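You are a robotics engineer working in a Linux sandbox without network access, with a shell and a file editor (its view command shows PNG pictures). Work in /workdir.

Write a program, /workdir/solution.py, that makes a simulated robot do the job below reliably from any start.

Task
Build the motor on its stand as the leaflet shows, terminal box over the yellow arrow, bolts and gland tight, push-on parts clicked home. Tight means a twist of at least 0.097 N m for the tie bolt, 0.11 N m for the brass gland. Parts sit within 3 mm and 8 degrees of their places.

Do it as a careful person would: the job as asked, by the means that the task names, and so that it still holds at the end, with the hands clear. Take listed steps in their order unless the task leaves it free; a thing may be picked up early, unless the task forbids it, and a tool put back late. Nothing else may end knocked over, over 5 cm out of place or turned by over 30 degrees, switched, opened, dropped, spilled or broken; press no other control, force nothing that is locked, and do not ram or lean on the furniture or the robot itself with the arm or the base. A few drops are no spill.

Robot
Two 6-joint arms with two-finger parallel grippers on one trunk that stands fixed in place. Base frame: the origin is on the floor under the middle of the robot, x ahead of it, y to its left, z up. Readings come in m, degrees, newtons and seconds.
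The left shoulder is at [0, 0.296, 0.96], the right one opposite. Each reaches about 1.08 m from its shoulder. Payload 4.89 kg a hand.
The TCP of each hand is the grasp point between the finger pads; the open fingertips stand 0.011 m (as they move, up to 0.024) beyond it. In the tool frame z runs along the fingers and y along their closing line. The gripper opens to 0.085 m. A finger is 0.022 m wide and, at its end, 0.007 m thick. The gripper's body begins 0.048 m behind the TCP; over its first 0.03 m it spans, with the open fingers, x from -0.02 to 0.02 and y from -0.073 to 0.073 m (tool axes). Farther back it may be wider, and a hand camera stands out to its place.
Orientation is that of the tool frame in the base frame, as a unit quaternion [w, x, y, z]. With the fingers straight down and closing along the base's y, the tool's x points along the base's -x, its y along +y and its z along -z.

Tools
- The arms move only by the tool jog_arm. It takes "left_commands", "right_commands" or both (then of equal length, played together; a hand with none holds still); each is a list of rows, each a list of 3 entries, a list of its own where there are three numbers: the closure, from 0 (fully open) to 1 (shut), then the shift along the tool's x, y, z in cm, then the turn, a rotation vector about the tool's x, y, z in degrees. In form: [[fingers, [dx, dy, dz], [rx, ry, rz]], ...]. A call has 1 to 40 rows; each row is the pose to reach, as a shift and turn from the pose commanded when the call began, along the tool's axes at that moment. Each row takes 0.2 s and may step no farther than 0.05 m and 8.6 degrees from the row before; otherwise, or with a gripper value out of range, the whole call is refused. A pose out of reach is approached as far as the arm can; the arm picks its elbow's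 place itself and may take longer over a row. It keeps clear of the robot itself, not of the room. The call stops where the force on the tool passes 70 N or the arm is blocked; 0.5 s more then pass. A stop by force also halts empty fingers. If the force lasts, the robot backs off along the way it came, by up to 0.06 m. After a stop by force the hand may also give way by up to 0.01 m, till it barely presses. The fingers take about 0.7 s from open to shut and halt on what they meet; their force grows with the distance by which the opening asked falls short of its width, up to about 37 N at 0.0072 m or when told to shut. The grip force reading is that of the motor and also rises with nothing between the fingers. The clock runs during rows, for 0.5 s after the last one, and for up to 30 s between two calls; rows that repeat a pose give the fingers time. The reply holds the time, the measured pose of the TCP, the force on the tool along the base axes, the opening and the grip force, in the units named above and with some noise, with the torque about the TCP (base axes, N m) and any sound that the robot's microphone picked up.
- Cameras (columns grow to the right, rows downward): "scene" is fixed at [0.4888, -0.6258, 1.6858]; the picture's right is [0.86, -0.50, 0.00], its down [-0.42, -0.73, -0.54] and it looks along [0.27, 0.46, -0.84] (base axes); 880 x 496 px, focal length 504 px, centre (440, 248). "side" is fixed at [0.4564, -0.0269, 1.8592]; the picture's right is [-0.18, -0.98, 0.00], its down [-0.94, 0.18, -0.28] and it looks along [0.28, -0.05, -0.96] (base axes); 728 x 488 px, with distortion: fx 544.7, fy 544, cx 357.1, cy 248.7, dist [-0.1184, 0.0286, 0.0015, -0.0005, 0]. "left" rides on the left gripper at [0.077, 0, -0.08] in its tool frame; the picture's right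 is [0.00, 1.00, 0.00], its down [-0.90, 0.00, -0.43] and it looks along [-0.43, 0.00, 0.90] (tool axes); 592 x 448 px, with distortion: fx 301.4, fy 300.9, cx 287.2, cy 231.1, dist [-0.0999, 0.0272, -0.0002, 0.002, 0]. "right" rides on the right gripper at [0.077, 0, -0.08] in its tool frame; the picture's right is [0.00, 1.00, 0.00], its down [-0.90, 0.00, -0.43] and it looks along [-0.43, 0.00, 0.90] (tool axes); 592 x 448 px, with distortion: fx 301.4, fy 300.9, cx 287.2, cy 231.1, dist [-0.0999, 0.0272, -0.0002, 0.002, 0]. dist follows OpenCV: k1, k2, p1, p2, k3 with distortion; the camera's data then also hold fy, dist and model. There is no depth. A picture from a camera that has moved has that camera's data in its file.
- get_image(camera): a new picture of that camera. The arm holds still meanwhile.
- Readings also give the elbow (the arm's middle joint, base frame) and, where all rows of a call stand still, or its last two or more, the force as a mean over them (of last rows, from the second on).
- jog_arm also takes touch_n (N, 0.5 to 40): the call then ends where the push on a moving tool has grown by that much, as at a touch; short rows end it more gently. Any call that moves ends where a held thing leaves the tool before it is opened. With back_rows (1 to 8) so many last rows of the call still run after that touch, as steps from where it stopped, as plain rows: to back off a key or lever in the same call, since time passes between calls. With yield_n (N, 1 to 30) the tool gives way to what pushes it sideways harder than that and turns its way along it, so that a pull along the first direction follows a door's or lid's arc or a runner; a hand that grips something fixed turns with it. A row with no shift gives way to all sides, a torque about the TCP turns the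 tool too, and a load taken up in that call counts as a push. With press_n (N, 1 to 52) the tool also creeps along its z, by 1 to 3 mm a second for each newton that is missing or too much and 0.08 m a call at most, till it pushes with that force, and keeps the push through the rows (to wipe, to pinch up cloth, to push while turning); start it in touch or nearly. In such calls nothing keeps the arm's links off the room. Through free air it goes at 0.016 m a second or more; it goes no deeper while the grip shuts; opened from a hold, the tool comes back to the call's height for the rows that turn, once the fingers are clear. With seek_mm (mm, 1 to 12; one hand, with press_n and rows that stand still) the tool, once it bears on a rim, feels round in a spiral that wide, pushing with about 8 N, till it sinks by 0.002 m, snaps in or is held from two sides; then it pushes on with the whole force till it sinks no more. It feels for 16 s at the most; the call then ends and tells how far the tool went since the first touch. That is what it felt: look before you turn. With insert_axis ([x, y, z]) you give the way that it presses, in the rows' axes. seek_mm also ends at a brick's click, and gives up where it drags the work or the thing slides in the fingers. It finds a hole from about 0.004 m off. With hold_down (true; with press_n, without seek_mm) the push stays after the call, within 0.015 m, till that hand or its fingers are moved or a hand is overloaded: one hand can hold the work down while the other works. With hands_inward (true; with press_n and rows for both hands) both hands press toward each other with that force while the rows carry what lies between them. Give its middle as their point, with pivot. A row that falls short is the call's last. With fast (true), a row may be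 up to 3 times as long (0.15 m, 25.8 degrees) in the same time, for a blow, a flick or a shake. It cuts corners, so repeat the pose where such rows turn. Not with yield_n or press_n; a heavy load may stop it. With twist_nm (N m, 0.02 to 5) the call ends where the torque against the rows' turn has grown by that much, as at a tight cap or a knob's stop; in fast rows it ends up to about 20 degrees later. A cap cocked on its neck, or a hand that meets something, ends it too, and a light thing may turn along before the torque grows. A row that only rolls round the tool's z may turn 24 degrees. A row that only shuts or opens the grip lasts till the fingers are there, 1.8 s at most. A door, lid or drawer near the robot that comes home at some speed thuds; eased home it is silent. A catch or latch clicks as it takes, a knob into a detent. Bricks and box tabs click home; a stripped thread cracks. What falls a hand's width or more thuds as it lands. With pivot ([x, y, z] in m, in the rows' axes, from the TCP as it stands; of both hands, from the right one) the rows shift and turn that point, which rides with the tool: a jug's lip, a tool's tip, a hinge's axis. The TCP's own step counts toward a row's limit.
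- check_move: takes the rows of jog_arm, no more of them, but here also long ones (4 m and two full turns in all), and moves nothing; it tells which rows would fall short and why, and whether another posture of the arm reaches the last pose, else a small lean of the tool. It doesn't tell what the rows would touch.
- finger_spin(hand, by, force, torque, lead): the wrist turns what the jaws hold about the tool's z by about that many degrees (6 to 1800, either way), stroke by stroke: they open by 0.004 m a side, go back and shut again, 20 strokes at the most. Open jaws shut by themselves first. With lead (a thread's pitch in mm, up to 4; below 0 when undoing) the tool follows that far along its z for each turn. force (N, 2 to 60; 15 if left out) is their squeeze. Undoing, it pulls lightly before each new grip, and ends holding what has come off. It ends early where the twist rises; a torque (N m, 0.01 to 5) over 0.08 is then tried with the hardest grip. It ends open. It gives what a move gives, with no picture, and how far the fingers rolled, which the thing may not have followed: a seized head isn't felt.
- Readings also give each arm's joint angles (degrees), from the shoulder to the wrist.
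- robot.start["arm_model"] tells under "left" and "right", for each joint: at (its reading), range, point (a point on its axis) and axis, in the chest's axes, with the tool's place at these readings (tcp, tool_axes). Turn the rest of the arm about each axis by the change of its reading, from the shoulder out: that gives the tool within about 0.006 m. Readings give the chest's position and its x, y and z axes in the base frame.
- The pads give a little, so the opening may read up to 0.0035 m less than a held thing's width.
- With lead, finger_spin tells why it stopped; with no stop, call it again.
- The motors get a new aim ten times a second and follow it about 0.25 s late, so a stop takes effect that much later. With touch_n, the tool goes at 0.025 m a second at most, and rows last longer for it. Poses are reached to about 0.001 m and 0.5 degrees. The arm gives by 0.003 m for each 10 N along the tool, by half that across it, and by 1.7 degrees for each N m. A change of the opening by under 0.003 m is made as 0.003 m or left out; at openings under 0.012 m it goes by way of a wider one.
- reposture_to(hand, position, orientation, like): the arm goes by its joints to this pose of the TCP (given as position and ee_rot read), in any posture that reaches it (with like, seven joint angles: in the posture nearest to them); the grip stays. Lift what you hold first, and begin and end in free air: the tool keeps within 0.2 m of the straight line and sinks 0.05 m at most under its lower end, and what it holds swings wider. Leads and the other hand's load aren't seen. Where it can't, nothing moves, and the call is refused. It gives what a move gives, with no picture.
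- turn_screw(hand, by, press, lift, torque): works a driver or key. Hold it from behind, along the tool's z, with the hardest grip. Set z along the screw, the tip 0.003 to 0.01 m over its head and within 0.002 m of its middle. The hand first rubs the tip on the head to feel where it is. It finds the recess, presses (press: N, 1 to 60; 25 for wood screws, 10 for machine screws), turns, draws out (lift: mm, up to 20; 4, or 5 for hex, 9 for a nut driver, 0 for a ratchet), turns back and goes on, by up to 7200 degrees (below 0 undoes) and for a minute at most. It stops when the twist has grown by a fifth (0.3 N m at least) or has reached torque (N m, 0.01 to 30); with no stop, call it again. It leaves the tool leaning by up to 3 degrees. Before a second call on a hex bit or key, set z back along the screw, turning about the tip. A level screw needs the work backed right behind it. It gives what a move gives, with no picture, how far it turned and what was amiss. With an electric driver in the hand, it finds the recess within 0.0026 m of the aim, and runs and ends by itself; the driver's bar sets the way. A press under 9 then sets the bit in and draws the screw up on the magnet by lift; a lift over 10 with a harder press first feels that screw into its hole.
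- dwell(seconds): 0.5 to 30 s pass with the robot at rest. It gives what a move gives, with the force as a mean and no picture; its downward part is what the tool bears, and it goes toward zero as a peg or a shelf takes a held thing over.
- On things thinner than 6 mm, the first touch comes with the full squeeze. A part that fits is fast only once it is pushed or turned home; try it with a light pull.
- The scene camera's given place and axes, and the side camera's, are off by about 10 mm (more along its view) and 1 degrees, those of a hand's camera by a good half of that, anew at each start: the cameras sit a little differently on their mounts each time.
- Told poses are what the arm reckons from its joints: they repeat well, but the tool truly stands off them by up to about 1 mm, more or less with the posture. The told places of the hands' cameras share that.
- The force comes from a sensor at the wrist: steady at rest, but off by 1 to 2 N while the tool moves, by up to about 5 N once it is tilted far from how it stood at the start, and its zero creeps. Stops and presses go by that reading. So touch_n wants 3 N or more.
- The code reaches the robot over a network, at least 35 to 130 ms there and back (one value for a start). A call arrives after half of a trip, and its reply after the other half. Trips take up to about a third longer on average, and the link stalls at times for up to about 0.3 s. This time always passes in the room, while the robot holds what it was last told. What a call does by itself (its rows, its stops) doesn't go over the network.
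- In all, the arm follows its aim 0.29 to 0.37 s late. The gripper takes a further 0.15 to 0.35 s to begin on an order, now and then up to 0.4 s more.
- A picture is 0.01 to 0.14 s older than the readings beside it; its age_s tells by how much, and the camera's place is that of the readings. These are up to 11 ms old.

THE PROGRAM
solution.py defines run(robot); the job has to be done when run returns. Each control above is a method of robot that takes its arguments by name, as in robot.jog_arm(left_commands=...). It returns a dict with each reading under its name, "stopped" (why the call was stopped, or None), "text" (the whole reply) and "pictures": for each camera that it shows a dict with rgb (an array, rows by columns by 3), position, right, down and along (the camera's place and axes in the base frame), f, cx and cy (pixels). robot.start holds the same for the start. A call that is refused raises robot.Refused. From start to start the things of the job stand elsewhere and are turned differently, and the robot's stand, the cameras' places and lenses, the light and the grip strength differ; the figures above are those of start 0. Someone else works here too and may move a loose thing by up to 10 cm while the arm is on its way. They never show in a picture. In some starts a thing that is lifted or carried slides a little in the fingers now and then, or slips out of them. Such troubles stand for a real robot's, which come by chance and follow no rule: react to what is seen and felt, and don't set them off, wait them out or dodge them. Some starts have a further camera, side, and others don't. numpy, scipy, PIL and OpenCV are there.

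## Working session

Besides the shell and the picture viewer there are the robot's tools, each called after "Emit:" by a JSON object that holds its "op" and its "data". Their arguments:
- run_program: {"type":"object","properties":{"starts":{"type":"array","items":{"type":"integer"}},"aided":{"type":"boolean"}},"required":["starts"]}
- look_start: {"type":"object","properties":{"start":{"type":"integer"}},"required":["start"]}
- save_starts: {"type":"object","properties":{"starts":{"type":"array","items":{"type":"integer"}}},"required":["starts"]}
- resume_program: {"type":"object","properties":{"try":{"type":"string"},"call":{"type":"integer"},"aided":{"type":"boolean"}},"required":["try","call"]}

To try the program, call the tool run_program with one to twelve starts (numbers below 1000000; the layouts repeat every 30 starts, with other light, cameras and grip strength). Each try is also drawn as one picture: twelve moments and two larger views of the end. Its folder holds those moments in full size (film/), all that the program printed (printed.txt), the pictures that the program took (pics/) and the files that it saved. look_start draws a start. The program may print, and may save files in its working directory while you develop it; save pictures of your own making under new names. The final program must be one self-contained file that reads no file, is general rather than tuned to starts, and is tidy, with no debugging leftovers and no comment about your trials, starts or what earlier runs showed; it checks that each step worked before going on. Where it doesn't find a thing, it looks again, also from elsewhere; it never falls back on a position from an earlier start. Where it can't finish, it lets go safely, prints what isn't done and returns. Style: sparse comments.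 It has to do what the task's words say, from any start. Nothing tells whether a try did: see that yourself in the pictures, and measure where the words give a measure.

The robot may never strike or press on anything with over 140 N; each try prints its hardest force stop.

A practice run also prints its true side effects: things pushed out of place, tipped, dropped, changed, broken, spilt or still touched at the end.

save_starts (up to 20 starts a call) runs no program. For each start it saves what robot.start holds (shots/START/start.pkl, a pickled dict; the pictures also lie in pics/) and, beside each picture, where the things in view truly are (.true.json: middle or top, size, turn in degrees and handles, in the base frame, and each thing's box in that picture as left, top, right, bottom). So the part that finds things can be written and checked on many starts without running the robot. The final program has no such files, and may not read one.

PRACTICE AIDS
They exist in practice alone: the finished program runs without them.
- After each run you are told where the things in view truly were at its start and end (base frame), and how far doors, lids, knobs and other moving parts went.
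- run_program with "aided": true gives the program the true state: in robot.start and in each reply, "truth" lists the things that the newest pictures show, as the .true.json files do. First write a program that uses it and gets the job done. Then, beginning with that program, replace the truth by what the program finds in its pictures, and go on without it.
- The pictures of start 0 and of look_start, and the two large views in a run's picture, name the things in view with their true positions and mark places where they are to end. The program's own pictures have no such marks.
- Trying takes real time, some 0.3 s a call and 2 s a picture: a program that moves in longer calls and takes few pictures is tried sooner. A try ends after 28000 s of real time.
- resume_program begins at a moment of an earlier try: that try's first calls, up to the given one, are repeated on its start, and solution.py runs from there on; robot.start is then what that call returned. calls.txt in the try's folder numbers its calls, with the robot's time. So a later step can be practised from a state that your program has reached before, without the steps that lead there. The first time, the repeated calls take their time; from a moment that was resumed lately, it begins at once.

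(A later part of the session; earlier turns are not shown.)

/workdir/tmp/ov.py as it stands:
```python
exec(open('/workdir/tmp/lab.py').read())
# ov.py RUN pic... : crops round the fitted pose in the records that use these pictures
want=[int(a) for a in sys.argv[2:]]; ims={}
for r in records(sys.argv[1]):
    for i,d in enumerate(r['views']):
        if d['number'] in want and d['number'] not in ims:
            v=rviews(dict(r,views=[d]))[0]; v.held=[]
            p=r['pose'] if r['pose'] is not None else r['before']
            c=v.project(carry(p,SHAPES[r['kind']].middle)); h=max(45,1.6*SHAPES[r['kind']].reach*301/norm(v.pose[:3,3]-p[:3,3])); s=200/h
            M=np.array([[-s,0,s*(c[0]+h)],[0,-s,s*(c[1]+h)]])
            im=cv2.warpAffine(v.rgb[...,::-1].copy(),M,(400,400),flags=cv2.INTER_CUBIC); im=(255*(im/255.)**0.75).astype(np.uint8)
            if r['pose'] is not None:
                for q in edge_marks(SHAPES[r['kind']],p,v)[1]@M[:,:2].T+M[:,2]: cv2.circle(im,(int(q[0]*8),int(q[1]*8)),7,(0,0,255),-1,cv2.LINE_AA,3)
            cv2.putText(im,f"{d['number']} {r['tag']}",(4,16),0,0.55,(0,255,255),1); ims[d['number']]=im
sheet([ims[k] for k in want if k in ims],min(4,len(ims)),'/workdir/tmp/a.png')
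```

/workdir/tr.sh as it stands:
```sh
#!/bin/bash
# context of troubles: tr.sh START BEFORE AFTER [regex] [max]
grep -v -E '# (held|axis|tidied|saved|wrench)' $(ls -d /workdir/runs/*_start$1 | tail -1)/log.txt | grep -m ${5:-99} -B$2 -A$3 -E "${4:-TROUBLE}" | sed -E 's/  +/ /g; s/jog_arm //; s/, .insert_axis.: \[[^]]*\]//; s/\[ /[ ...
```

```bash
cd /workdir; ./tr.sh 144 24 8 'is not in' | grep -v -E '^[0-9]+ ([0-9]+s [lr] [0-9]+ p.* $|image)'
```

```text
grip lid 1.23 turned 0.11 [0.3 -0.1 -0.7] pics 140 e [1.1 -0.5 -1.3] tilt 0.0/0 yaw 59.9/60.0 true [699. 24. 761.] [24. 47.]
grip lid 1.09 turned 2.53 [0.6 0.1 -0.] pics 142 e [1.4 0.1 -0.6] tilt 2.5/0 yaw 89.7/90.0 true [789. 99. 865.] [129. 151.]
guide stator 0.61 846.38 [-0. -0.8 0.] pics 141,142 e [0.4 -0.8 0.] tilt 0.0/0 yaw -91.0/-91.0 true [848. 119. 808.] [43. 123.]
1317 3144s l 11 {'touch_n': 6} p [792.1 100. 861.2] F [0. -0.7 -0.2] o 43.9 g 33 
felt -0.93
seated lid 1.23 [-0.5 0.9 0.5] pics 143,144 e [0.6 -0. -0.5] tilt 6.1/0 yaw 89.2/89.0 true [789. 101. 824.] [88. 110.]
TROUBLE the lid is not in its place
seated lid 1.31 [-0.9 0.8 1.1] pics 145,146 e [0.2 -0.1 0.1] tilt 0.7/0 yaw 89.2/89.0 true [789. 101. 824.] [88. 110.]
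--
grip seal 1.09 turned 0.23 [0.2 -0.4 -0.] pics 149 e [0.6 -0.5 -0.9] tilt 0.4/2 yaw -45.2/-90.0 true [735. -235. 777.] [47. 56.]
grip seal 1.14 turned 0.23 [0.1 -0.2 -0.1] pics 151 e [0.2 -0.8 -0.3] tilt 0.5/2 yaw -30.4/-75.0 true [871. 101. 942.] [213. 222.]
guide rotor 0.8 125.9 [0. -1.1 0.] pics 150,151 e [0.8 0.2 0.1] tilt 0.0/0 yaw 29.6/52.0 true [870. 99. 825.] [13. 188.]
1359 3228s l 30 {'touch_n': 6} p [867.5 101. 897.6] F [0. 0.7 2.4] o 22.1 g 34 
felt -0.22
seated seal 1.03 [-0. -1.2 0.4] pics 152,153 e [0.8 -0.9 0.4] tilt 7.2/0 yaw -30.5/-75.0 true [870. 100. 873.] [144. 152.]
TROUBLE the seal is not in its place
seated seal 1.04 [-0.5 -1. -0.2] pics 154,155 e [0.4 -0.7 -0.2] tilt 0.7/0 yaw -30.4/-75.0 true [870. 100. 873.] [144. 152.]
DONE 16
plan fan right 5.52 lean 11 width 24 8.0 8.0 direct [870.8 100.3 878.]
```

```bash
cd /workdir; grep -h -B1 '# seated' runs/027*/log.txt | grep -E -B1 'tilt ([3-9]|[1-9][0-9])\.' | sed -E 's/  +/ /g; s/ true .*//; s/est-true/e/' | grep -v '^--' | cut -c1-150;  python tmp/ov.py 027_start120 110 111; cp tmp/a.png tmp/a1.png; python tmp/ov.py 027_start144 143 144 152 153; cp tmp/a.png tmp/a2.png; python tmp/ov.py 027_start126 110 111; python - <<'E'
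import cv2,numpy as np
cv2.imwrite('/workdir/tmp/a.png',np.vstack([np.hstack([cv2.imread('/workdir/tmp/a1.png'),cv2.imread('/workdir/tmp/a.png')]),cv2.imread('/workdir/tmp/a2.png')]))
E
```

```text
 # axis 0.85 0.88 0.81 0.83 0.54 0.32
 # seated capacitor 0.88 [0.9 4.7 0.1] pics 110,111 e [1. 5.1 0.2] tilt 10.5/0 yaw 90.7/-83.0
 # axis 0.62 0.62 0.64 -0.03 0.06 0.05 -0.01 -0.03 0.05 0.14 0.17 0.28 0.32
 # seated first bolt 0.64 [-0.5 -0.2 -0. ] pics 85,86 e [2.9 1.4 0.6] tilt 3.7/0 yaw 92.1/-86.0
 # axis 1.24 1.23 1.23 1.16 0.67
 # seated lid 1.23 [-0.5 0.9 0.5] pics 143,144 e [ 0.6 -0. -0.5] tilt 6.1/0 yaw 89.2/89.0
 # axis 1.02 1.00 1.03 0.69 0.38 0.13 -0.00 -0.32
 # seated seal 1.03 [-0. -1.2 0.4] pics 152,153 e [ 0.8 -0.9 0.4] tilt 7.2/0 yaw -30.5/-75.0
 # axis 0.67 0.68 0.68 0.17 0.17 0.17 0.31 0.14 0.26 0.06 0.22 0.17 0.15
 # seated first bolt 0.68 [-0.4 -0.5 -0.5] pics 76,77 e [ 3.1 -1.6 0. ] tilt 3.2/0 yaw 31.3/-89.0
```

View /workdir/tmp/a.png

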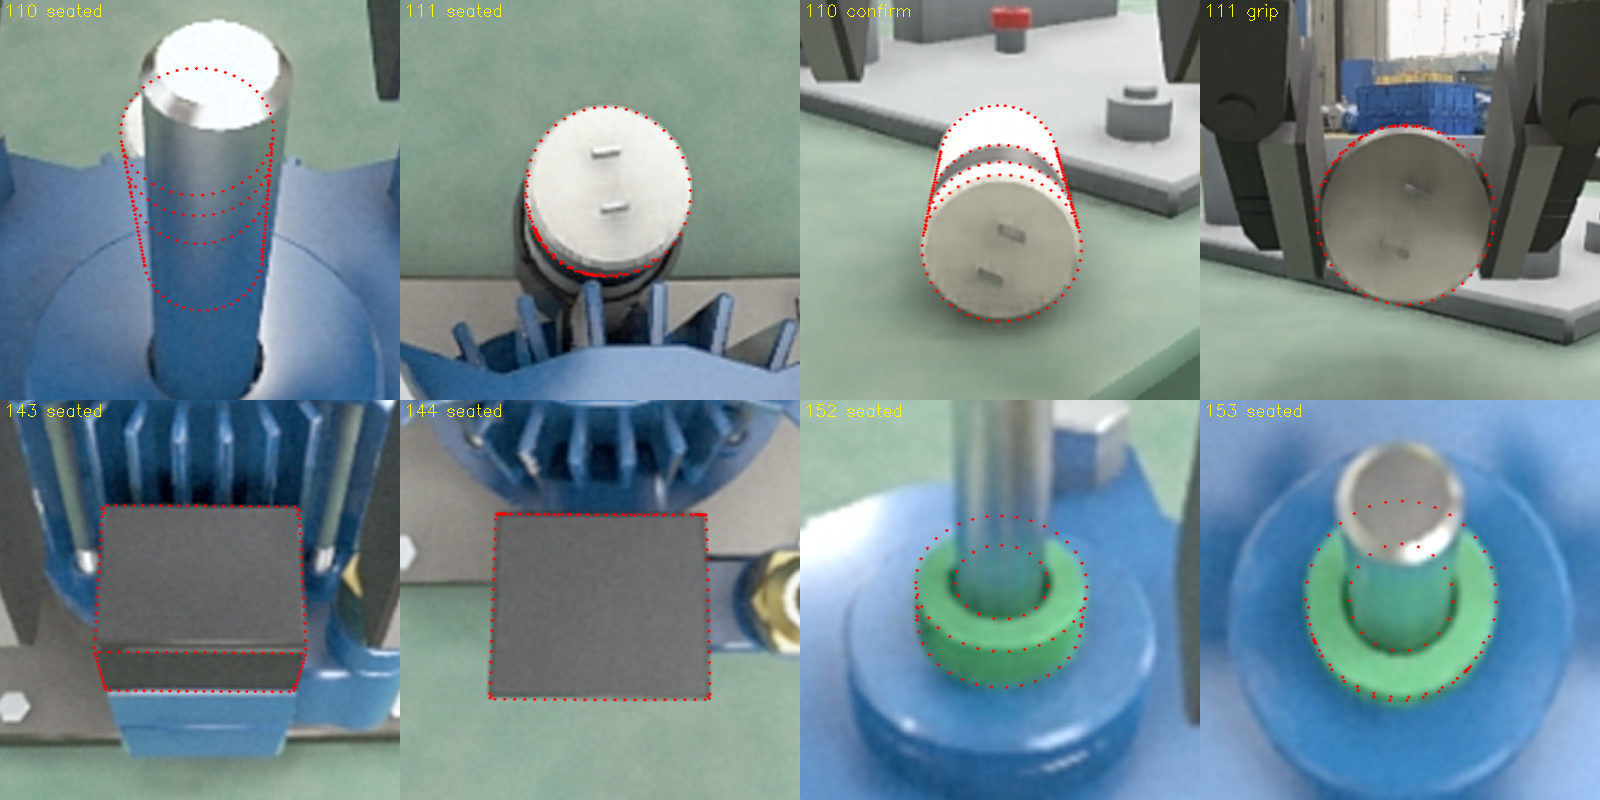

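```bash
cd /workdir; ls; wc -l src/*; cat build.sh; cat src/00_head.py src/10_solids.py src/20_parts.py
```

```text
__pycache__
build.sh
dev
lg.sh
nt.sh
pics
runs
shots
solution.py
src
src_old
start0
tmp
tr.sh
   94 src/00_head.py
  178 src/10_solids.py
   98 src/20_parts.py
  190 src/30_vision.py
   71 src/35_calib.py
  216 src/40_hand.py
  317 src/50_find.py
  168 src/60_plan.py
  142 src/70_cell.py
  189 src/75_carry.py
  211 src/80_job.py
 1874 total
#!/bin/bash
cd /workdir; cat src/*.py "$@" > solution.py; python -m py_compile solution.py && wc -l solution.py
"""Builds the small motor on its stand in the order of the leaflet."""
import collections
import functools
import itertools
import operator

import cv2
import numpy as np
from scipy.optimize import least_squares
from scipy.spatial.transform import Rotation

MM = 0.001
X, Y, Z = np.eye(3)
first = operator.itemgetter(0)


class Trouble(Exception):
    """A step did not go as planned."""


# ---------------------------------------------------------------- poses

def turn(axis, degrees):
    return cv2.Rodrigues(np.asarray(axis, float) * np.radians(degrees))[0]


def frame(position=(0, 0, 0), rotation=None):
    pose = np.eye(4)
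    pose[:3, 3] = position
    if rotation is not None:
        pose[:3, :3] = rotation
    return pose


def inverse(pose):
    return frame(-pose[:3, :3].T @ pose[:3, 3], pose[:3, :3].T)


def carry(pose, points):
    return np.asarray(points) @ pose[:3, :3].T + pose[:3, 3]


def shifted(pose, by):
    return frame(pose[:3, 3] + by, pose[:3, :3])


def nudged(pose, step, pivot):
    """The pose turned by the rotation vector step[3:] about pivot and moved by step[:3]."""
    rotation = cv2.Rodrigues(np.array(step[3:], float))[0]
    return frame(pivot + step[:3] - rotation @ pivot, rotation) @ pose


def swung(pose, axis, degrees, pivot):
    return nudged(pose, np.r_[0, 0, 0, np.radians(degrees) * unit(axis)], pivot)


def rotvec(rotation):
    return Rotation.from_matrix(rotation).as_rotvec()


def between(a, b, share):
    rotation = cv2.Rodrigues(share * rotvec(b[:3, :3] @ a[:3, :3].T))[0] @ a[:3, :3]
    return frame(a[:3, 3] + share * (b[:3, 3] - a[:3, 3]), rotation)


def apart(a, b):
    """Distance and angle (degrees) between two poses."""
    return norm(a[:3, 3] - b[:3, 3]), np.degrees(norm(rotvec(a[:3, :3].T @ b[:3, :3])))


def norm(v):
    return np.linalg.norm(v, axis=-1)


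def unit(v):
    v = np.asarray(v, float)
    return v / np.maximum(norm(v), 1e-12)[..., None]


def angle(a, b):
    return np.degrees(np.arccos(np.clip(unit(a) @ unit(b), -1, 1)))


def heading(v):
    return np.degrees(np.arctan2(v[1], v[0]))


def wrapped(degrees, period=360):
    return (degrees + period / 2) % period - period / 2


def polar(radius, degrees):
    return radius * np.array([np.cos(np.radians(degrees)), np.sin(np.radians(degrees))])


# ---------------------------------------------------------------- solids (given in mm)

SKIN = 0.4 * MM
# Brightness, red and blue as logarithms against the bench top's colour, then how much each of them varies.
PAINTS = {
    'bench': (-0.05, 0, 0, 0.25, 0.05, 0.05), 'grey': (0.15, 0.16, 0.16, 0.22, 0.04, 0.04),
    'iron': (-0.1, 0.23, 0.09, 0.3, 0.04, 0.04), 'steel': (0, 0.13, 0.13, 0.5, 0.07, 0.07),
    'white': (0.5, 0.19, 0.11, 0.17, 0.045, 0.05), 'dark': (-0.65, 0.17, 0.16, 0.25, 0.05, 0.06),
    'blue': (-0.2, -0.1, 0.42, 0.5, 0.22, 0.13), 'green': (-0.05, -0.38, -0.22, 0.3, 0.1, 0.07),
    'red': (0, 0.8, 0.02, 0.3, 0.2, 0.1), 'orange': (0.1, 0.6, -0.33, 0.3, 0.15, 0.14),
    'brass': (0.25, 0.24, -0.22, 0.35, 0.07, 0.13),
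}
PAINT_NAMES, PAINT_TABLE = list(PAINTS), np.array(list(PAINTS.values()))


def segment(a, b):
    """Points and tangents along a straight edge, each standing for about 2 mm of it."""
    a, b = np.array(a, float), np.array(b, float)
    count = max(1, round(norm(b - a) / 2))
    points = a + (np.arange(count)[:, None] + 0.5) / count * (b - a)
    return np.hstack([points * MM, np.tile(unit(b - a), (count, 1))])


def outline(corners, z):
    return np.vstack([segment((*a, z), (*b, z)) for a, b in zip(corners, np.roll(corners, -1, 0))])


def circle(radius, z, at=(0, 0)):
    a = np.linspace(0, 2 * np.pi, max(12, round(np.pi * radius)), endpoint=False)
    c, s = np.cos(a), np.sin(a)
    return np.c_[(at[0] + radius * c) * MM, (at[1] + radius * s) * MM, 0 * a + z * MM, -s, c, 0 * a]


def rectangle(x0, x1, y0, y1):
    return np.array([(x0, y0), (x1, y0), (x1, y1), (x0, y1)], float)


def hexagon(flats, at=(0, 0)):
    return np.array([polar(flats / np.sqrt(3), 60 * k) for k in range(6)]) + at


def turned(corners, degrees):
    return np.asarray(corners, float) @ turn(Z, degrees)[:2, :2].T


def slab(start, step, low, high):
    step = np.where(np.abs(step) < 1e-9, 1e-9, step)
    a, b = (low - start) / step, (high - start) / step
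    return np.maximum(np.minimum(a, b), 0), np.minimum(np.maximum(a, b), 1)


def corner_distance(side, end):
    return np.hypot(np.maximum(side, 0), np.maximum(end, 0)) + np.minimum(np.maximum(side, end), 0)


class Round:
    """A cylinder or tube along z. Of its edges, 't' is the top, 'b' the bottom, 'i' the bore, 's' the sides."""

    def __init__(self, radius, z0, z1, bore=0, at=(0, 0), edges='tbis', paint='steel'):
        self.radius, self.z0, self.z1, self.bore = radius * MM, z0 * MM, z1 * MM, bore * MM
        self.at, self.paint = np.array(at) * MM, paint
        rims = (('t', radius, z1), ('b', radius, z0), ('i', bore, z1))
        self.lines = [circle(r, z, at) for key, r, z in rims if key in edges and r]
        self.side = segment((0, 0, z0), (0, 0, z1)) if 's' in edges else None
        self.hull = np.array([(*(polar(radius, a) + at), z) for a in range(0, 360, 15) for z in (z0, z1)]) * MM

    def contours(self, eye):
        towards = eye[:2] - self.at
        if self.side is None or norm(towards) < 1.05 * self.radius:
            return []
        half = np.degrees(np.arccos(self.radius / norm(towards)))
        return [self.side + np.r_[self.at + polar(self.radius, heading(towards) + sign * half), 0, 0, 0, 0]
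                for sign in (-1, 1)]

    def distance(self, points):
        rho = np.hypot(points[..., 0] - self.at[0], points[..., 1] - self.at[1])
        side = np.maximum(rho - self.radius, self.bore - rho) if self.bore else rho - self.radius
        return corner_distance(side, np.maximum(self.z0 - points[..., 2], points[..., 2] - self.z1))

    def hides(self, eye, points):
        step, start = points - eye, eye[:2] - self.at
        a = step[:, 0] ** 2 + step[:, 1] ** 2 + 1e-12
        middle = -(step[:, :2] @ start) / a

        def half(radius):
            return np.sqrt(np.maximum(middle ** 2 - (start @ start - radius ** 2) / a, 0))

        enter, leave = slab(eye[2], step[:, 2], self.z0 + SKIN, self.z1 - SKIN)
        outer = half(self.radius - SKIN)
        enter, leave = np.maximum(enter, middle - outer), np.minimum(leave, middle + outer)
        if not self.bore:
            return enter < leave
        inner = half(self.bore + SKIN)
        return (enter < leave) & ((enter < middle - inner) | (leave > middle + inner))

    def surface(self, spacing):
        """Points with outward normals."""
        rows = []
        heights = np.linspace(self.z0, self.z1, int((self.z1 - self.z0) / spacing) + 2)
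        radii = np.linspace(self.bore, self.radius, int((self.radius - self.bore) / spacing) + 2)
        rings = [(self.radius, z, 1, 0) for z in heights]
        rings += [(r, z, 0, up) for r in (radii[1:] + radii[:-1]) / 2 for z, up in ((self.z0, -1), (self.z1, 1))]
        for r, z, out, up in rings:
            a = np.linspace(0, 2 * np.pi, max(6, int(2 * np.pi * r / spacing)), endpoint=False)
            c, s = np.cos(a), np.sin(a)
            rows.append(np.c_[self.at[0] + r * c, self.at[1] + r * s, 0 * a + z, out * c, out * s, 0 * a + up])
        return np.vstack(rows)


class Prism:
    """A convex outline (anticlockwise) raised along z; edges as for Round."""

    def __init__(self, corners, z0, z1, edges='tbs', paint='steel'):
        corners = np.array(corners, float)
        self.corners, self.z0, self.z1, self.paint = corners * MM, z0 * MM, z1 * MM, paint
        along = unit(np.roll(corners, -1, 0) - corners)
        self.normals = np.c_[along[:, 1], -along[:, 0]]
        self.offsets = (self.normals * self.corners).sum(1)
        self.hull = np.array([(*corner, z) for corner in corners for z in (z0, z1)]) * MM
        self.lines = [outline(corners, z) for key, z in (('t', z1), ('b', z0)) if key in edges]
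        if 's' in edges:
            self.lines += [segment((*c, z0), (*c, z1)) for c in corners]

    def contours(self, eye):
        return []

    def distance(self, points):
        side = (points[..., :2] @ self.normals.T - self.offsets).max(-1)
        return corner_distance(side, np.maximum(self.z0 - points[..., 2], points[..., 2] - self.z1))

    def hides(self, eye, points):
        step = points - eye
        enter, leave = slab(eye[2], step[:, 2], self.z0 + SKIN, self.z1 - SKIN)
        a, b = slab(self.normals @ eye[:2], step[:, :2] @ self.normals.T, -10.0, self.offsets - SKIN)
        return np.maximum(enter, a.max(1)) < np.minimum(leave, b.min(1))

    def surface(self, spacing):
        rows = []
        heights = np.linspace(self.z0, self.z1, int((self.z1 - self.z0) / spacing) + 2)
        for a, b, normal in zip(self.corners, np.roll(self.corners, -1, 0), self.normals):
            line = np.linspace(a, b, int(norm(b - a) / spacing) + 1, endpoint=False)
            rows += [np.c_[line, np.tile((z, *normal, 0), (len(line), 1))] for z in heights]
        low, high = self.corners.min(0), self.corners.max(0)
        grid = np.meshgrid(*(np.linspace(a, b, int((b - a) / spacing) + 3)[1:-1] for a, b in zip(low, high)))
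        grid = np.dstack(grid).reshape(-1, 2)
        grid = grid[(grid @ self.normals.T < self.offsets).all(1)]
        rows += [np.c_[grid, np.tile((z, 0, 0, up), (len(grid), 1))] for z, up in ((self.z0, -1), (self.z1, 1))]
        return np.vstack(rows)


class Shape:
    """Solids and further visible lines of one rigid thing."""

    def __init__(self, solids, lines=(), spacing=4 * MM):
        self.solids = solids
        self.lines = [line for solid in solids for line in solid.lines] + list(lines)
        skins = [solid.surface(spacing) for solid in solids]
        paints = np.concatenate([[PAINT_NAMES.index(solid.paint)] * len(skin) for solid, skin in zip(solids, skins)])
        skin = np.vstack(skins)
        outside = self.distance(skin[:, :3] + 0.5 * MM * skin[:, 3:]) > -0.1 * MM
        self.points, self.normals, self.paints = skin[outside, :3], skin[outside, 3:], paints[outside]
        self.middle = (self.points.min(0) + self.points.max(0)) / 2
        self.reach = norm(self.points - self.middle).max()

    def dense(self):
        return np.vstack([solid.surface(1.3 * MM)[:, :3] for solid in self.solids])

    def distance(self, points):
        return np.min([solid.distance(points) for solid in self.solids], 0)

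    def hides(self, eye, points):
        return np.any([solid.hides(eye, points) for solid in self.solids], 0)

    def edges(self, eye):
        return self.lines + [line for solid in self.solids for line in solid.contours(eye)]


# ---------------------------------------------------------------- the parts, each upright with its foot at z = 0

QUARTERS = (0, 90, 180, 270)
EARS = [polar(50, 45 + a) for a in QUARTERS]
BOX, BOSS, CUP = (0, -80), (40, -80), (-74, 0)
RACK = [(91, 34.5 - 48 * k) for k in range(4)]
PEGS = {'bearing': (-94, 112), 'second bearing': (-94, 52), 'washer': (-94, -8), 'seal': (-94, -63), 'collar': (35, 30)}
HOLDER = (75.5, 104.2)


def stator_shape():
    fins = [a + b for a in QUARTERS for b in (-28, -17, -5.6, 5.6, 17, 28)]
    comb = [(38, -21), (47.5, -25.5), (53.5, -6), (53.5, 6), (47.5, 25.5), (38, 21)]
    rim = np.vstack([circle(43, 80), circle(39.6, 80)])
    rim = rim[np.abs(wrapped(np.degrees(np.arctan2(rim[:, 1], rim[:, 0])) - 45, 90)) > 6]
    lines = [rim, np.vstack([segment((*polar(44, a), 77), (*polar(53.5, a), 77)) for a in fins])]
    lines += [circle(32.5, 76), outline(rectangle(-16.5, 16.5, -12, 12) + BOX, 48)]
    solids = [Round(43, 0, 80, 39.6, edges='', paint='blue'), Round(39.6, 10, 66, 23, edges='', paint='dark'),
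              Round(33, 66, 76, 26, edges='', paint='orange'),
              Prism(rectangle(-22, 22, -18, 18) + BOX, 0, 43, paint='blue'),
              Prism(rectangle(-18.5, 18.5, -14.5, 14.5) + BOX, 43, 48, edges='t', paint='blue'),
              Prism(rectangle(-12, 12, -63, -53), 0, 36, edges='', paint='blue'),
              Round(11.5, 0, 49, 8.3, BOSS, paint='blue'), Round(17.3, 2, 33.5, 15.5, CUP, paint='dark')]
    solids += [Prism(turned(comb, a), 3, 77, edges='', paint='blue') for a in QUARTERS]
    return Shape(solids, lines)


def shield_shape():
    ear = [(38, -14), (58, -6), (58, 6), (38, 14)]
    edge = [(43, -13), (58, -6), (58, 6), (43, 13)] + [polar(45, a) for a in (30, 45, 60)]
    solids = [Round(45, 0, 12, edges='', paint='blue'), Round(21, 12, 25.5, 6.5, edges='tis', paint='blue')]
    solids += [Prism(turned(ear, 45 + a), 0, 12, edges='', paint='blue') for a in QUARTERS]
    lines = [outline(np.vstack([turned(edge, 45 + a) for a in QUARTERS]), 12)]
    return Shape(solids, lines + [circle(3.5, 12, at) for at in EARS])


def fan_shape():
    blades = [Prism(turned(rectangle(12, 41, -0.7, 0.7), 40 * k), 2, 14, edges='', paint='white') for k in range(9)]
    return Shape([Round(42, 0, 2, edges='t', paint='white'), Round(12, 2, 27, 5.8, edges='tis', paint='white')] + blades)


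def ring_shape(radius, height, bore, paint):
    return Shape([Round(radius, 0, height, bore, paint=paint)], (), 2.5 * MM)


SHAPES = {
    'stand': Shape(
        [Prism(rectangle(-74.5, 74.5, -74.5, 74.5), 0, 10, edges='t', paint='iron'),
         Prism([(0, -74), (12, -60.5), (-12, -60.5)], 9.5, 10.2, edges='t', paint='brass'),
         Round(58, 10, 35, 25, edges='tis', paint='iron')]
        + [Round(3.2, 35, 42, at=(x, 0), edges='s') for x in (-50, 50)]
        + [Round(5, 10, 14, at=(x, y), edges='t') for x in (-65, 65) for y in (-65, 65)], (), 8 * MM),
    'tray': Shape(
        [Prism(rectangle(-128, 120, -150, 147), 0, 10, edges='t', paint='grey'), Round(20, 10, 55, 6.4, HOLDER),
         Prism(rectangle(79, 103, -128, 48), 10, 50)]
        + [Round(6, 10, 22, at=at, edges='') for at in PEGS.values()],
        [circle(4.2, 50, at) for at in RACK], 8 * MM),
    'flange': Shape(
        [Round(60, 0, 8, edges='t', paint='blue'), Round(21, 8, 20, 16.5, edges='tis', paint='blue'),
         Round(39.5, 8, 12, 36.5, edges='ti', paint='blue')]
        + [Round(5.1, 8, 16.6, 3, at, edges='ts', paint='blue') for at in EARS],
        [circle(4, 8, polar(50, a)) for a in QUARTERS] + [circle(8, 12.6)]),
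    'bearing': Shape([Round(16, 0, 10, 13.5), Round(13.5, 0, 10, 8.3, edges='i', paint='red'),
                      Round(8.3, 0, 10, 5.9, edges='i')], (), 2.5 * MM),
    'stator': stator_shape(),
    'rotor': Shape([Round(4.2, 0, 20, edges='bs'), Round(5.5, 20, 48, edges='s'), Round(20.8, 48, 96.5, edges='tb'),
                    Round(21.7, 53, 91.6), Round(7.9, 96.5, 109.5, edges='ts'), Round(5.5, 109.5, 173.6, edges='s'),
                    Round(4.6, 173.6, 175, edges='t')]),
    'washer': ring_shape(15, 4, 6, 'dark'),
    'shield': shield_shape(),
    'bolt': Shape([Round(2.6, 0, 85, edges='bs'), Prism(hexagon(12.8), 85, 99)], (), 3 * MM),
    'capacitor': Shape([Round(15, 0, 36, edges='tbs', paint='white'), Round(15, 36, 48, edges='ts', paint='dark'),
                        Round(15, 48, 56, edges='ts', paint='white')]),
    'block': Shape([Prism(rectangle(-16, 16, -11, 11), 0, 34, paint='orange')]
                   + [Round(2.5, 33.5, 34.3, at=(x, y), edges='t', paint='brass') for x in (-10, 0, 10) for y in (-5, 5)],
                   (), 3 * MM),
    'gland': Shape([Round(7.2, 0, 9, edges='bs', paint='brass'), Prism(hexagon(20), 9, 21, paint='brass'),
                    Round(8.8, 21, 27, edges='ts', paint='brass'), Round(5.2, 27, 31, edges='t', paint='brass')], (), 2.5 * MM),
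    'lid': Shape([Prism(rectangle(-22, 22, -18, 18), 0, 22, paint='dark')], [outline(rectangle(-19, 19, -15, 15), 0)], 3 * MM),
    'seal': ring_shape(11, 8, 6, 'green'),
    'fan': fan_shape(),
    'collar': ring_shape(9.3, 8, 5.8, 'red'),
    'cowl': Shape([Round(61, 0, 66, edges='tbs', paint='blue'), Round(56, 66, 71.5, edges='t', paint='blue'),
                   Round(16.6, 71.5, 87, edges='ts', paint='blue')], [circle(r, 71.5) for r in (32, 34.5, 48.7)], 6 * MM),
}

# The turn about its axis after which a thing is the same again (0: round), and the ways in which it may lie.
UP, OVER, SIDE, END = np.eye(3), turn(X, 180), turn(X, 90), turn(Y, 90)
PERIODS = {'stand': 360, 'tray': 360, 'stator': 360, 'flange': 90, 'shield': 90, 'block': 180, 'lid': 180,
           'gland': 60, 'bolt': 60}
RESTS = {'rotor': (UP, SIDE), 'bolt': (SIDE,), 'capacitor': (UP, SIDE, OVER), 'gland': (UP, SIDE),
         'block': (UP, SIDE, END, OVER), 'lid': (UP, SIDE, END), 'seal': (UP, SIDE), 'collar': (UP, SIDE)}
RINGS = ('bearing', 'washer', 'seal', 'collar')
LEVEL = ('stand', 'tray', 'stator', 'flange', 'shield', 'cowl')
# The solid by which each kind is best spotted.
CORES = {kind: shape.solids[{'stator': 2, 'bearing': 1, 'rotor': 2, 'gland': 1, 'bolt': 1}.get(kind, 0)] for kind, shape in SHAPES.items()}
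CORES['capacitor'] = Round(15, 0, 56, paint='white')
```

```bash
cd /workdir; cat src/40_hand.py
```

```text
# ---------------------------------------------------------------- one arm

OPENINGS = (0, 0.0087, 0.0173, 0.0304, 0.0344, 0.0424, 0.0644, 0.0851)
CLOSURES = (1, 0.9, 0.8, 0.65, 0.6, 0.5, 0.25, 0)
WIDE = OPENINGS[-1]
DOWN = np.diag([-1.0, 1, -1])
STEP, SWING = 0.04, 7.0
ROLL_LIMIT = 172.5
HEADROOM = 14 * MM
STROKE, FIRM_TWIST = 60, 0.24


def eased(count):
    """Shares of the way for each row of a move that starts and ends gently."""
    speeds = np.r_[0.3, 0.7, np.ones(max(count - 2, 0)), 0.7, 0.3]
    return np.cumsum(speeds) / speeds.sum()


def route(poses, step=STEP):
    """Rows along a line of poses."""
    lengths = np.cumsum([0] + [max(d / step, a / SWING, 1e-6) for d, a in map(apart, poses[:-1], poses[1:])])
    places = np.interp(eased(int(np.ceil(lengths[-1]))) * lengths[-1], lengths, np.arange(len(poses)))
    return [between(poses[i], poses[i + 1], place - i) for place in places for i in [min(int(place), len(poses) - 2)]]


def leg(a, b, step=STEP, least=0.0):
    return route([a, b], step) if apart(a, b)[0] >= least else []


class Hand:
    def __init__(self, robot, name):
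        self.robot, self.name, self.reading = robot, name, robot.start
        self.side = 1 if name == 'left' else -1
        self.closure, self.mount, self.colours = 0.0, MOUNT, None
        self.load, self.grip, self.width, self.clicked = None, None, 0.0, False
        model = robot.start['arm_model'][name]
        points, across = np.array(model['point']), unit(model['axis'][1])
        tcp, along = np.array(model['tcp']), unit(model['tool_axes'][2])
        self.length = (tcp - points[5]) @ along
        wrist = tcp - self.length * along
        self.upper, self.fore, self.link = (norm(np.cross(a - b, across)) for a, b in (
            (points[3], points[1]), (points[4], points[3]), (wrist, points[4])))
        self.offset = (wrist - points[0]) @ across
        self.shoulder = points[0] @ np.array(robot.start['chest axes']) + robot.start['chest position']

    def read(self, key):
        return np.array(self.reading[f'{self.name}_{key}'], float)

    @property
    def pose(self):
        return frame(self.read('position'), Rotation.from_quat(np.roll(self.read('ee_rot'), -1)).as_matrix())

    @property
    def opening(self):
        return min(max(float(self.read('opening')), 0.0), WIDE)

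    def posture(self, poses):
        """For tool poses: the reach to spare, the wrist's roll, and points on the wrist's and forearm's axes."""
        along, wrist = poses[..., :3, 2], poses[..., :3, 3] - self.length * poses[..., :3, 2]
        way = wrist - self.shoulder
        bearing = np.arctan2(way[..., 1], way[..., 0]) - np.arcsin(np.clip(self.offset / norm(way[..., :2]), -1, 1))
        across = np.stack([-np.sin(bearing), np.cos(bearing), 0 * bearing], -1)
        out = unit(np.cross(along, across))
        joint = wrist - self.link * out
        end = joint - self.offset * across
        span = norm(end - self.shoulder)
        roll = np.degrees(np.arctan2((poses[..., :3, 1] * out).sum(-1), -(poses[..., :3, 0] * out).sum(-1)))
        back = unit(self.shoulder - end)
        bend = np.arccos(np.clip((self.fore ** 2 + span ** 2 - self.upper ** 2) / (2 * self.fore * span), -1, 1))[..., None]
        forearm = np.cos(bend) * back + np.sin(bend) * np.cross(across, back)
        limbs = np.stack([wrist, joint, (joint + end) / 2, end, end + 0.1 * forearm, end + 0.2 * forearm], -2)
        return self.upper + self.fore - span, roll, limbs

    def strain(self, tools, relief, rise):
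        """For each tool pose, the cost of the arm's posture there and that much higher up."""
        raised = tools.copy()
        raised[:, 2, 3] += rise
        slack, roll, limbs = self.posture(tools)
        slack = np.minimum(slack, self.posture(raised)[0])
        fine = (slack > 6 * MM) & (np.abs(roll) < ROLL_LIMIT) & (relief.depth(limbs, True) < -0.065)
        return np.where(fine, 3 * np.exp(-np.abs(slack) / (15 * MM)) + (roll / 150) ** 2 + (roll / 160) ** 36, np.inf)

    @property
    def foot(self):
        return (self.pose @ self.grip)[2, 3]

    def command(self, control, **arguments):
        try:
            self.reading = getattr(self.robot, control)(**arguments)
        except self.robot.Refused as refusal:
            raise Trouble(f'the {self.name} arm refused: {refusal}') from refusal
        self.clicked |= any(word in self.reading['text'].partition('heard:')[2] for word in ('snap', 'click'))
        if self.load and ('left the tool' in (self.reading['stopped'] or '') or self.opening < self.width / 2):
            thing = self.give_up_load()
            thing.lost = True
            raise Trouble(f'the {thing.name} slipped out of the fingers')

    def give_up_load(self):
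        thing, self.load = self.load, None
        thing.pose = self.pose @ self.grip
        return thing

    def jog(self, poses, opening=None, origin=None, **options):
        """Runs through the poses, a row each, from where the tool is or is taken to be. Returns why it stopped, if it did."""
        if opening is not None:
            self.closure = float(np.interp(opening, OPENINGS, CLOSURES))
        poses = list(poses)
        while poses:
            back, rows = inverse(self.pose if origin is None else origin), []
            while poses and len(rows) < 40:
                step = back @ poses[0]
                spin = np.degrees(rotvec(step[:3, :3]))
                if rows and norm(spin) > 120:
                    break
                rows.append([self.closure, (100 * step[:3, 3]).tolist(), spin.tolist()])
                poses.pop(0)
            self.command('jog_arm', **{f'{self.name}_commands': rows}, **options)
            if self.reading['stopped']:
                return self.reading['stopped']
        return None

    def press(self, force, rows=6, **options):
        """Pushes straight down with that force."""
        self.jog([self.pose] * rows, press_n=force, insert_axis=(-self.pose[2, :3]).tolist(), **options)

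    def spin(self, turns, pitch):
        """Runs a screw in between upright fingers till it draws tight."""
        for _ in range(int(turns / 2) + 1):
            self.command('finger_spin', hand=self.name, by=720, torque=0.1, lead=pitch)
            if self.reading['stopped']:
                break

    def wrench(self, tool, centre, flats):
        """One stroke round an upright hexagon with the hardest grip, and back with open fingers.
        Returns whether it stuck fast: the twist is high, or the corners force the fingers apart."""
        self.jog([self.pose] * 3)
        idle, idle_twist = self.read('force'), self.read('wrist_torque')[2]
        stroke, least, stuck = [tool], np.inf, False
        self.set_fingers(0)
        if abs(self.opening - flats) > 4 * MM:
            self.set_fingers(flats + 9 * MM)
            raise Trouble('the fingers did not close on the hexagon')
        while len(stroke) <= STROKE / 10 and not stuck:
            give = np.clip(self.read('force') - idle, -6, 6) * (0.1, 0.1, 0) * MM
            least, centre = min(least, self.opening), centre + give
            steps = [swung(shifted(stroke[-1], give), Z, -a, centre) for a in (5, 10, 10, 10)]
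            self.jog(steps, origin=stroke[-1])
            stroke.append(steps[-1])
            forced_apart = least < flats + 0.9 * MM and self.opening > least + 0.7 * MM
            stuck = forced_apart or self.read('wrist_torque')[2] - idle_twist > FIRM_TWIST
            note('wrench', len(stroke), self.opening / MM, self.read('wrist_torque')[2] - idle_twist, self.read('force') - idle, versus(SPY, 'bolt' if flats < 0.015 else 'gland', frame(centre - 0.08 * Z))[-52:])
        self.set_fingers(flats + 9 * MM)
        self.jog(route(stroke[::-1]))
        return stuck

    def set_fingers(self, opening):
        self.jog([self.pose], opening)
        self.jog([self.pose] * 2)

    def rise(self, by):
        goal = self.within_reach(shifted(self.pose, by * Z))
        self.jog(leg(self.pose, goal, 12 * MM) + [goal])

    def feel(self, goal, force, step=1.2 * MM):
        """Creeps to the goal. Returns whether it touched something first."""
        return bool(self.jog(leg(self.pose, goal, step) + [goal], touch_n=force))

    def look(self):
        return View(self.robot.get_image(camera=self.name)['pictures'][self.name], self)

    def within_reach(self, pose):
        """The pose, drawn toward the shoulder as far as need be."""
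        for _ in range(4):
            lack = max(5 * MM - self.posture(pose)[0], 0)
            pose = shifted(pose, 1.1 * lack * unit((self.shoulder - pose[:3, 3]) * (1, 1, 0)))
        return pose

    def arc(self, a, b):
        """Poses from a to b that turn about the vertical the way the wrist can."""
        shortest = wrapped(heading(b[:3, 1]) - heading(a[:3, 1]))
        for swing in (shortest, shortest - np.copysign(360, shortest)):
            level, shares = frame(b[:3, 3], turn(Z, -swing) @ b[:3, :3]), np.linspace(0, 1, 61)
            poses = np.array([between(a, level, share) for share in shares])
            for pose, share in zip(poses, shares):
                pose[:3, :3] = turn(Z, share * swing) @ pose[:3, :3]
            if np.abs(np.diff(self.posture(poses)[1])).max() < 90:
                break
        return poses

    def travel(self, goal, relief, opening=None, land=True):
        """Goes up, across and down to the goal, clear of the relief with all that the hand holds.
        Without land, it stays as high over the goal as it must to keep clear."""
        points = np.vstack([part[::3] for width in (self.opening, opening or self.opening) for part in hand_points(round(width / MM))])
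        if self.load:
            points = np.vstack([points, carry(self.grip, self.load.shape.points)])
        start = self.pose
        way = self.arc(start, goal)
        for _ in range(2):
            need = np.array([pose[2, 3] + max(relief.depth(carry(pose, points)) + HEADROOM, 0) for pose in way])
            way[:, 2, 3] = np.minimum(np.maximum.accumulate(need), np.maximum.accumulate(need[::-1])[::-1])
            way[:, 2, 3] = (way[:, 2, 3] - 4 * MM * np.abs(np.subtract.outer(*[np.arange(len(way))] * 2))).max(1)
            way = np.array([self.within_reach(pose) for pose in way])
        goal = goal if land else way[-1]
        if self.jog(leg(start, way[0], least=2 * MM)) or self.jog(route(way) + leg(way[-1], goal, least=2 * MM) + [goal], opening):
            raise Trouble(f'the {self.name} arm was stopped on its way: {self.reading["stopped"]}')

    def settle(self, goal, tolerance=0.4 * MM):
        """Comes to a goal close by, always from the same side, since the joints stick a little."""
        away = 4 * MM * Z + 2 * MM * unit(np.cross(Z, goal[:3, 3] - self.shoulder))
        for _ in range(4):
            self.jog(leg(self.pose, shifted(goal, away), 10 * MM) + [shifted(goal, share * away) for share in (1, 0.6, 0.2, 0, 0)])
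            distance, degrees = apart(self.pose, goal)
            if distance + degrees * MM < 1.5 * tolerance:
                break
```

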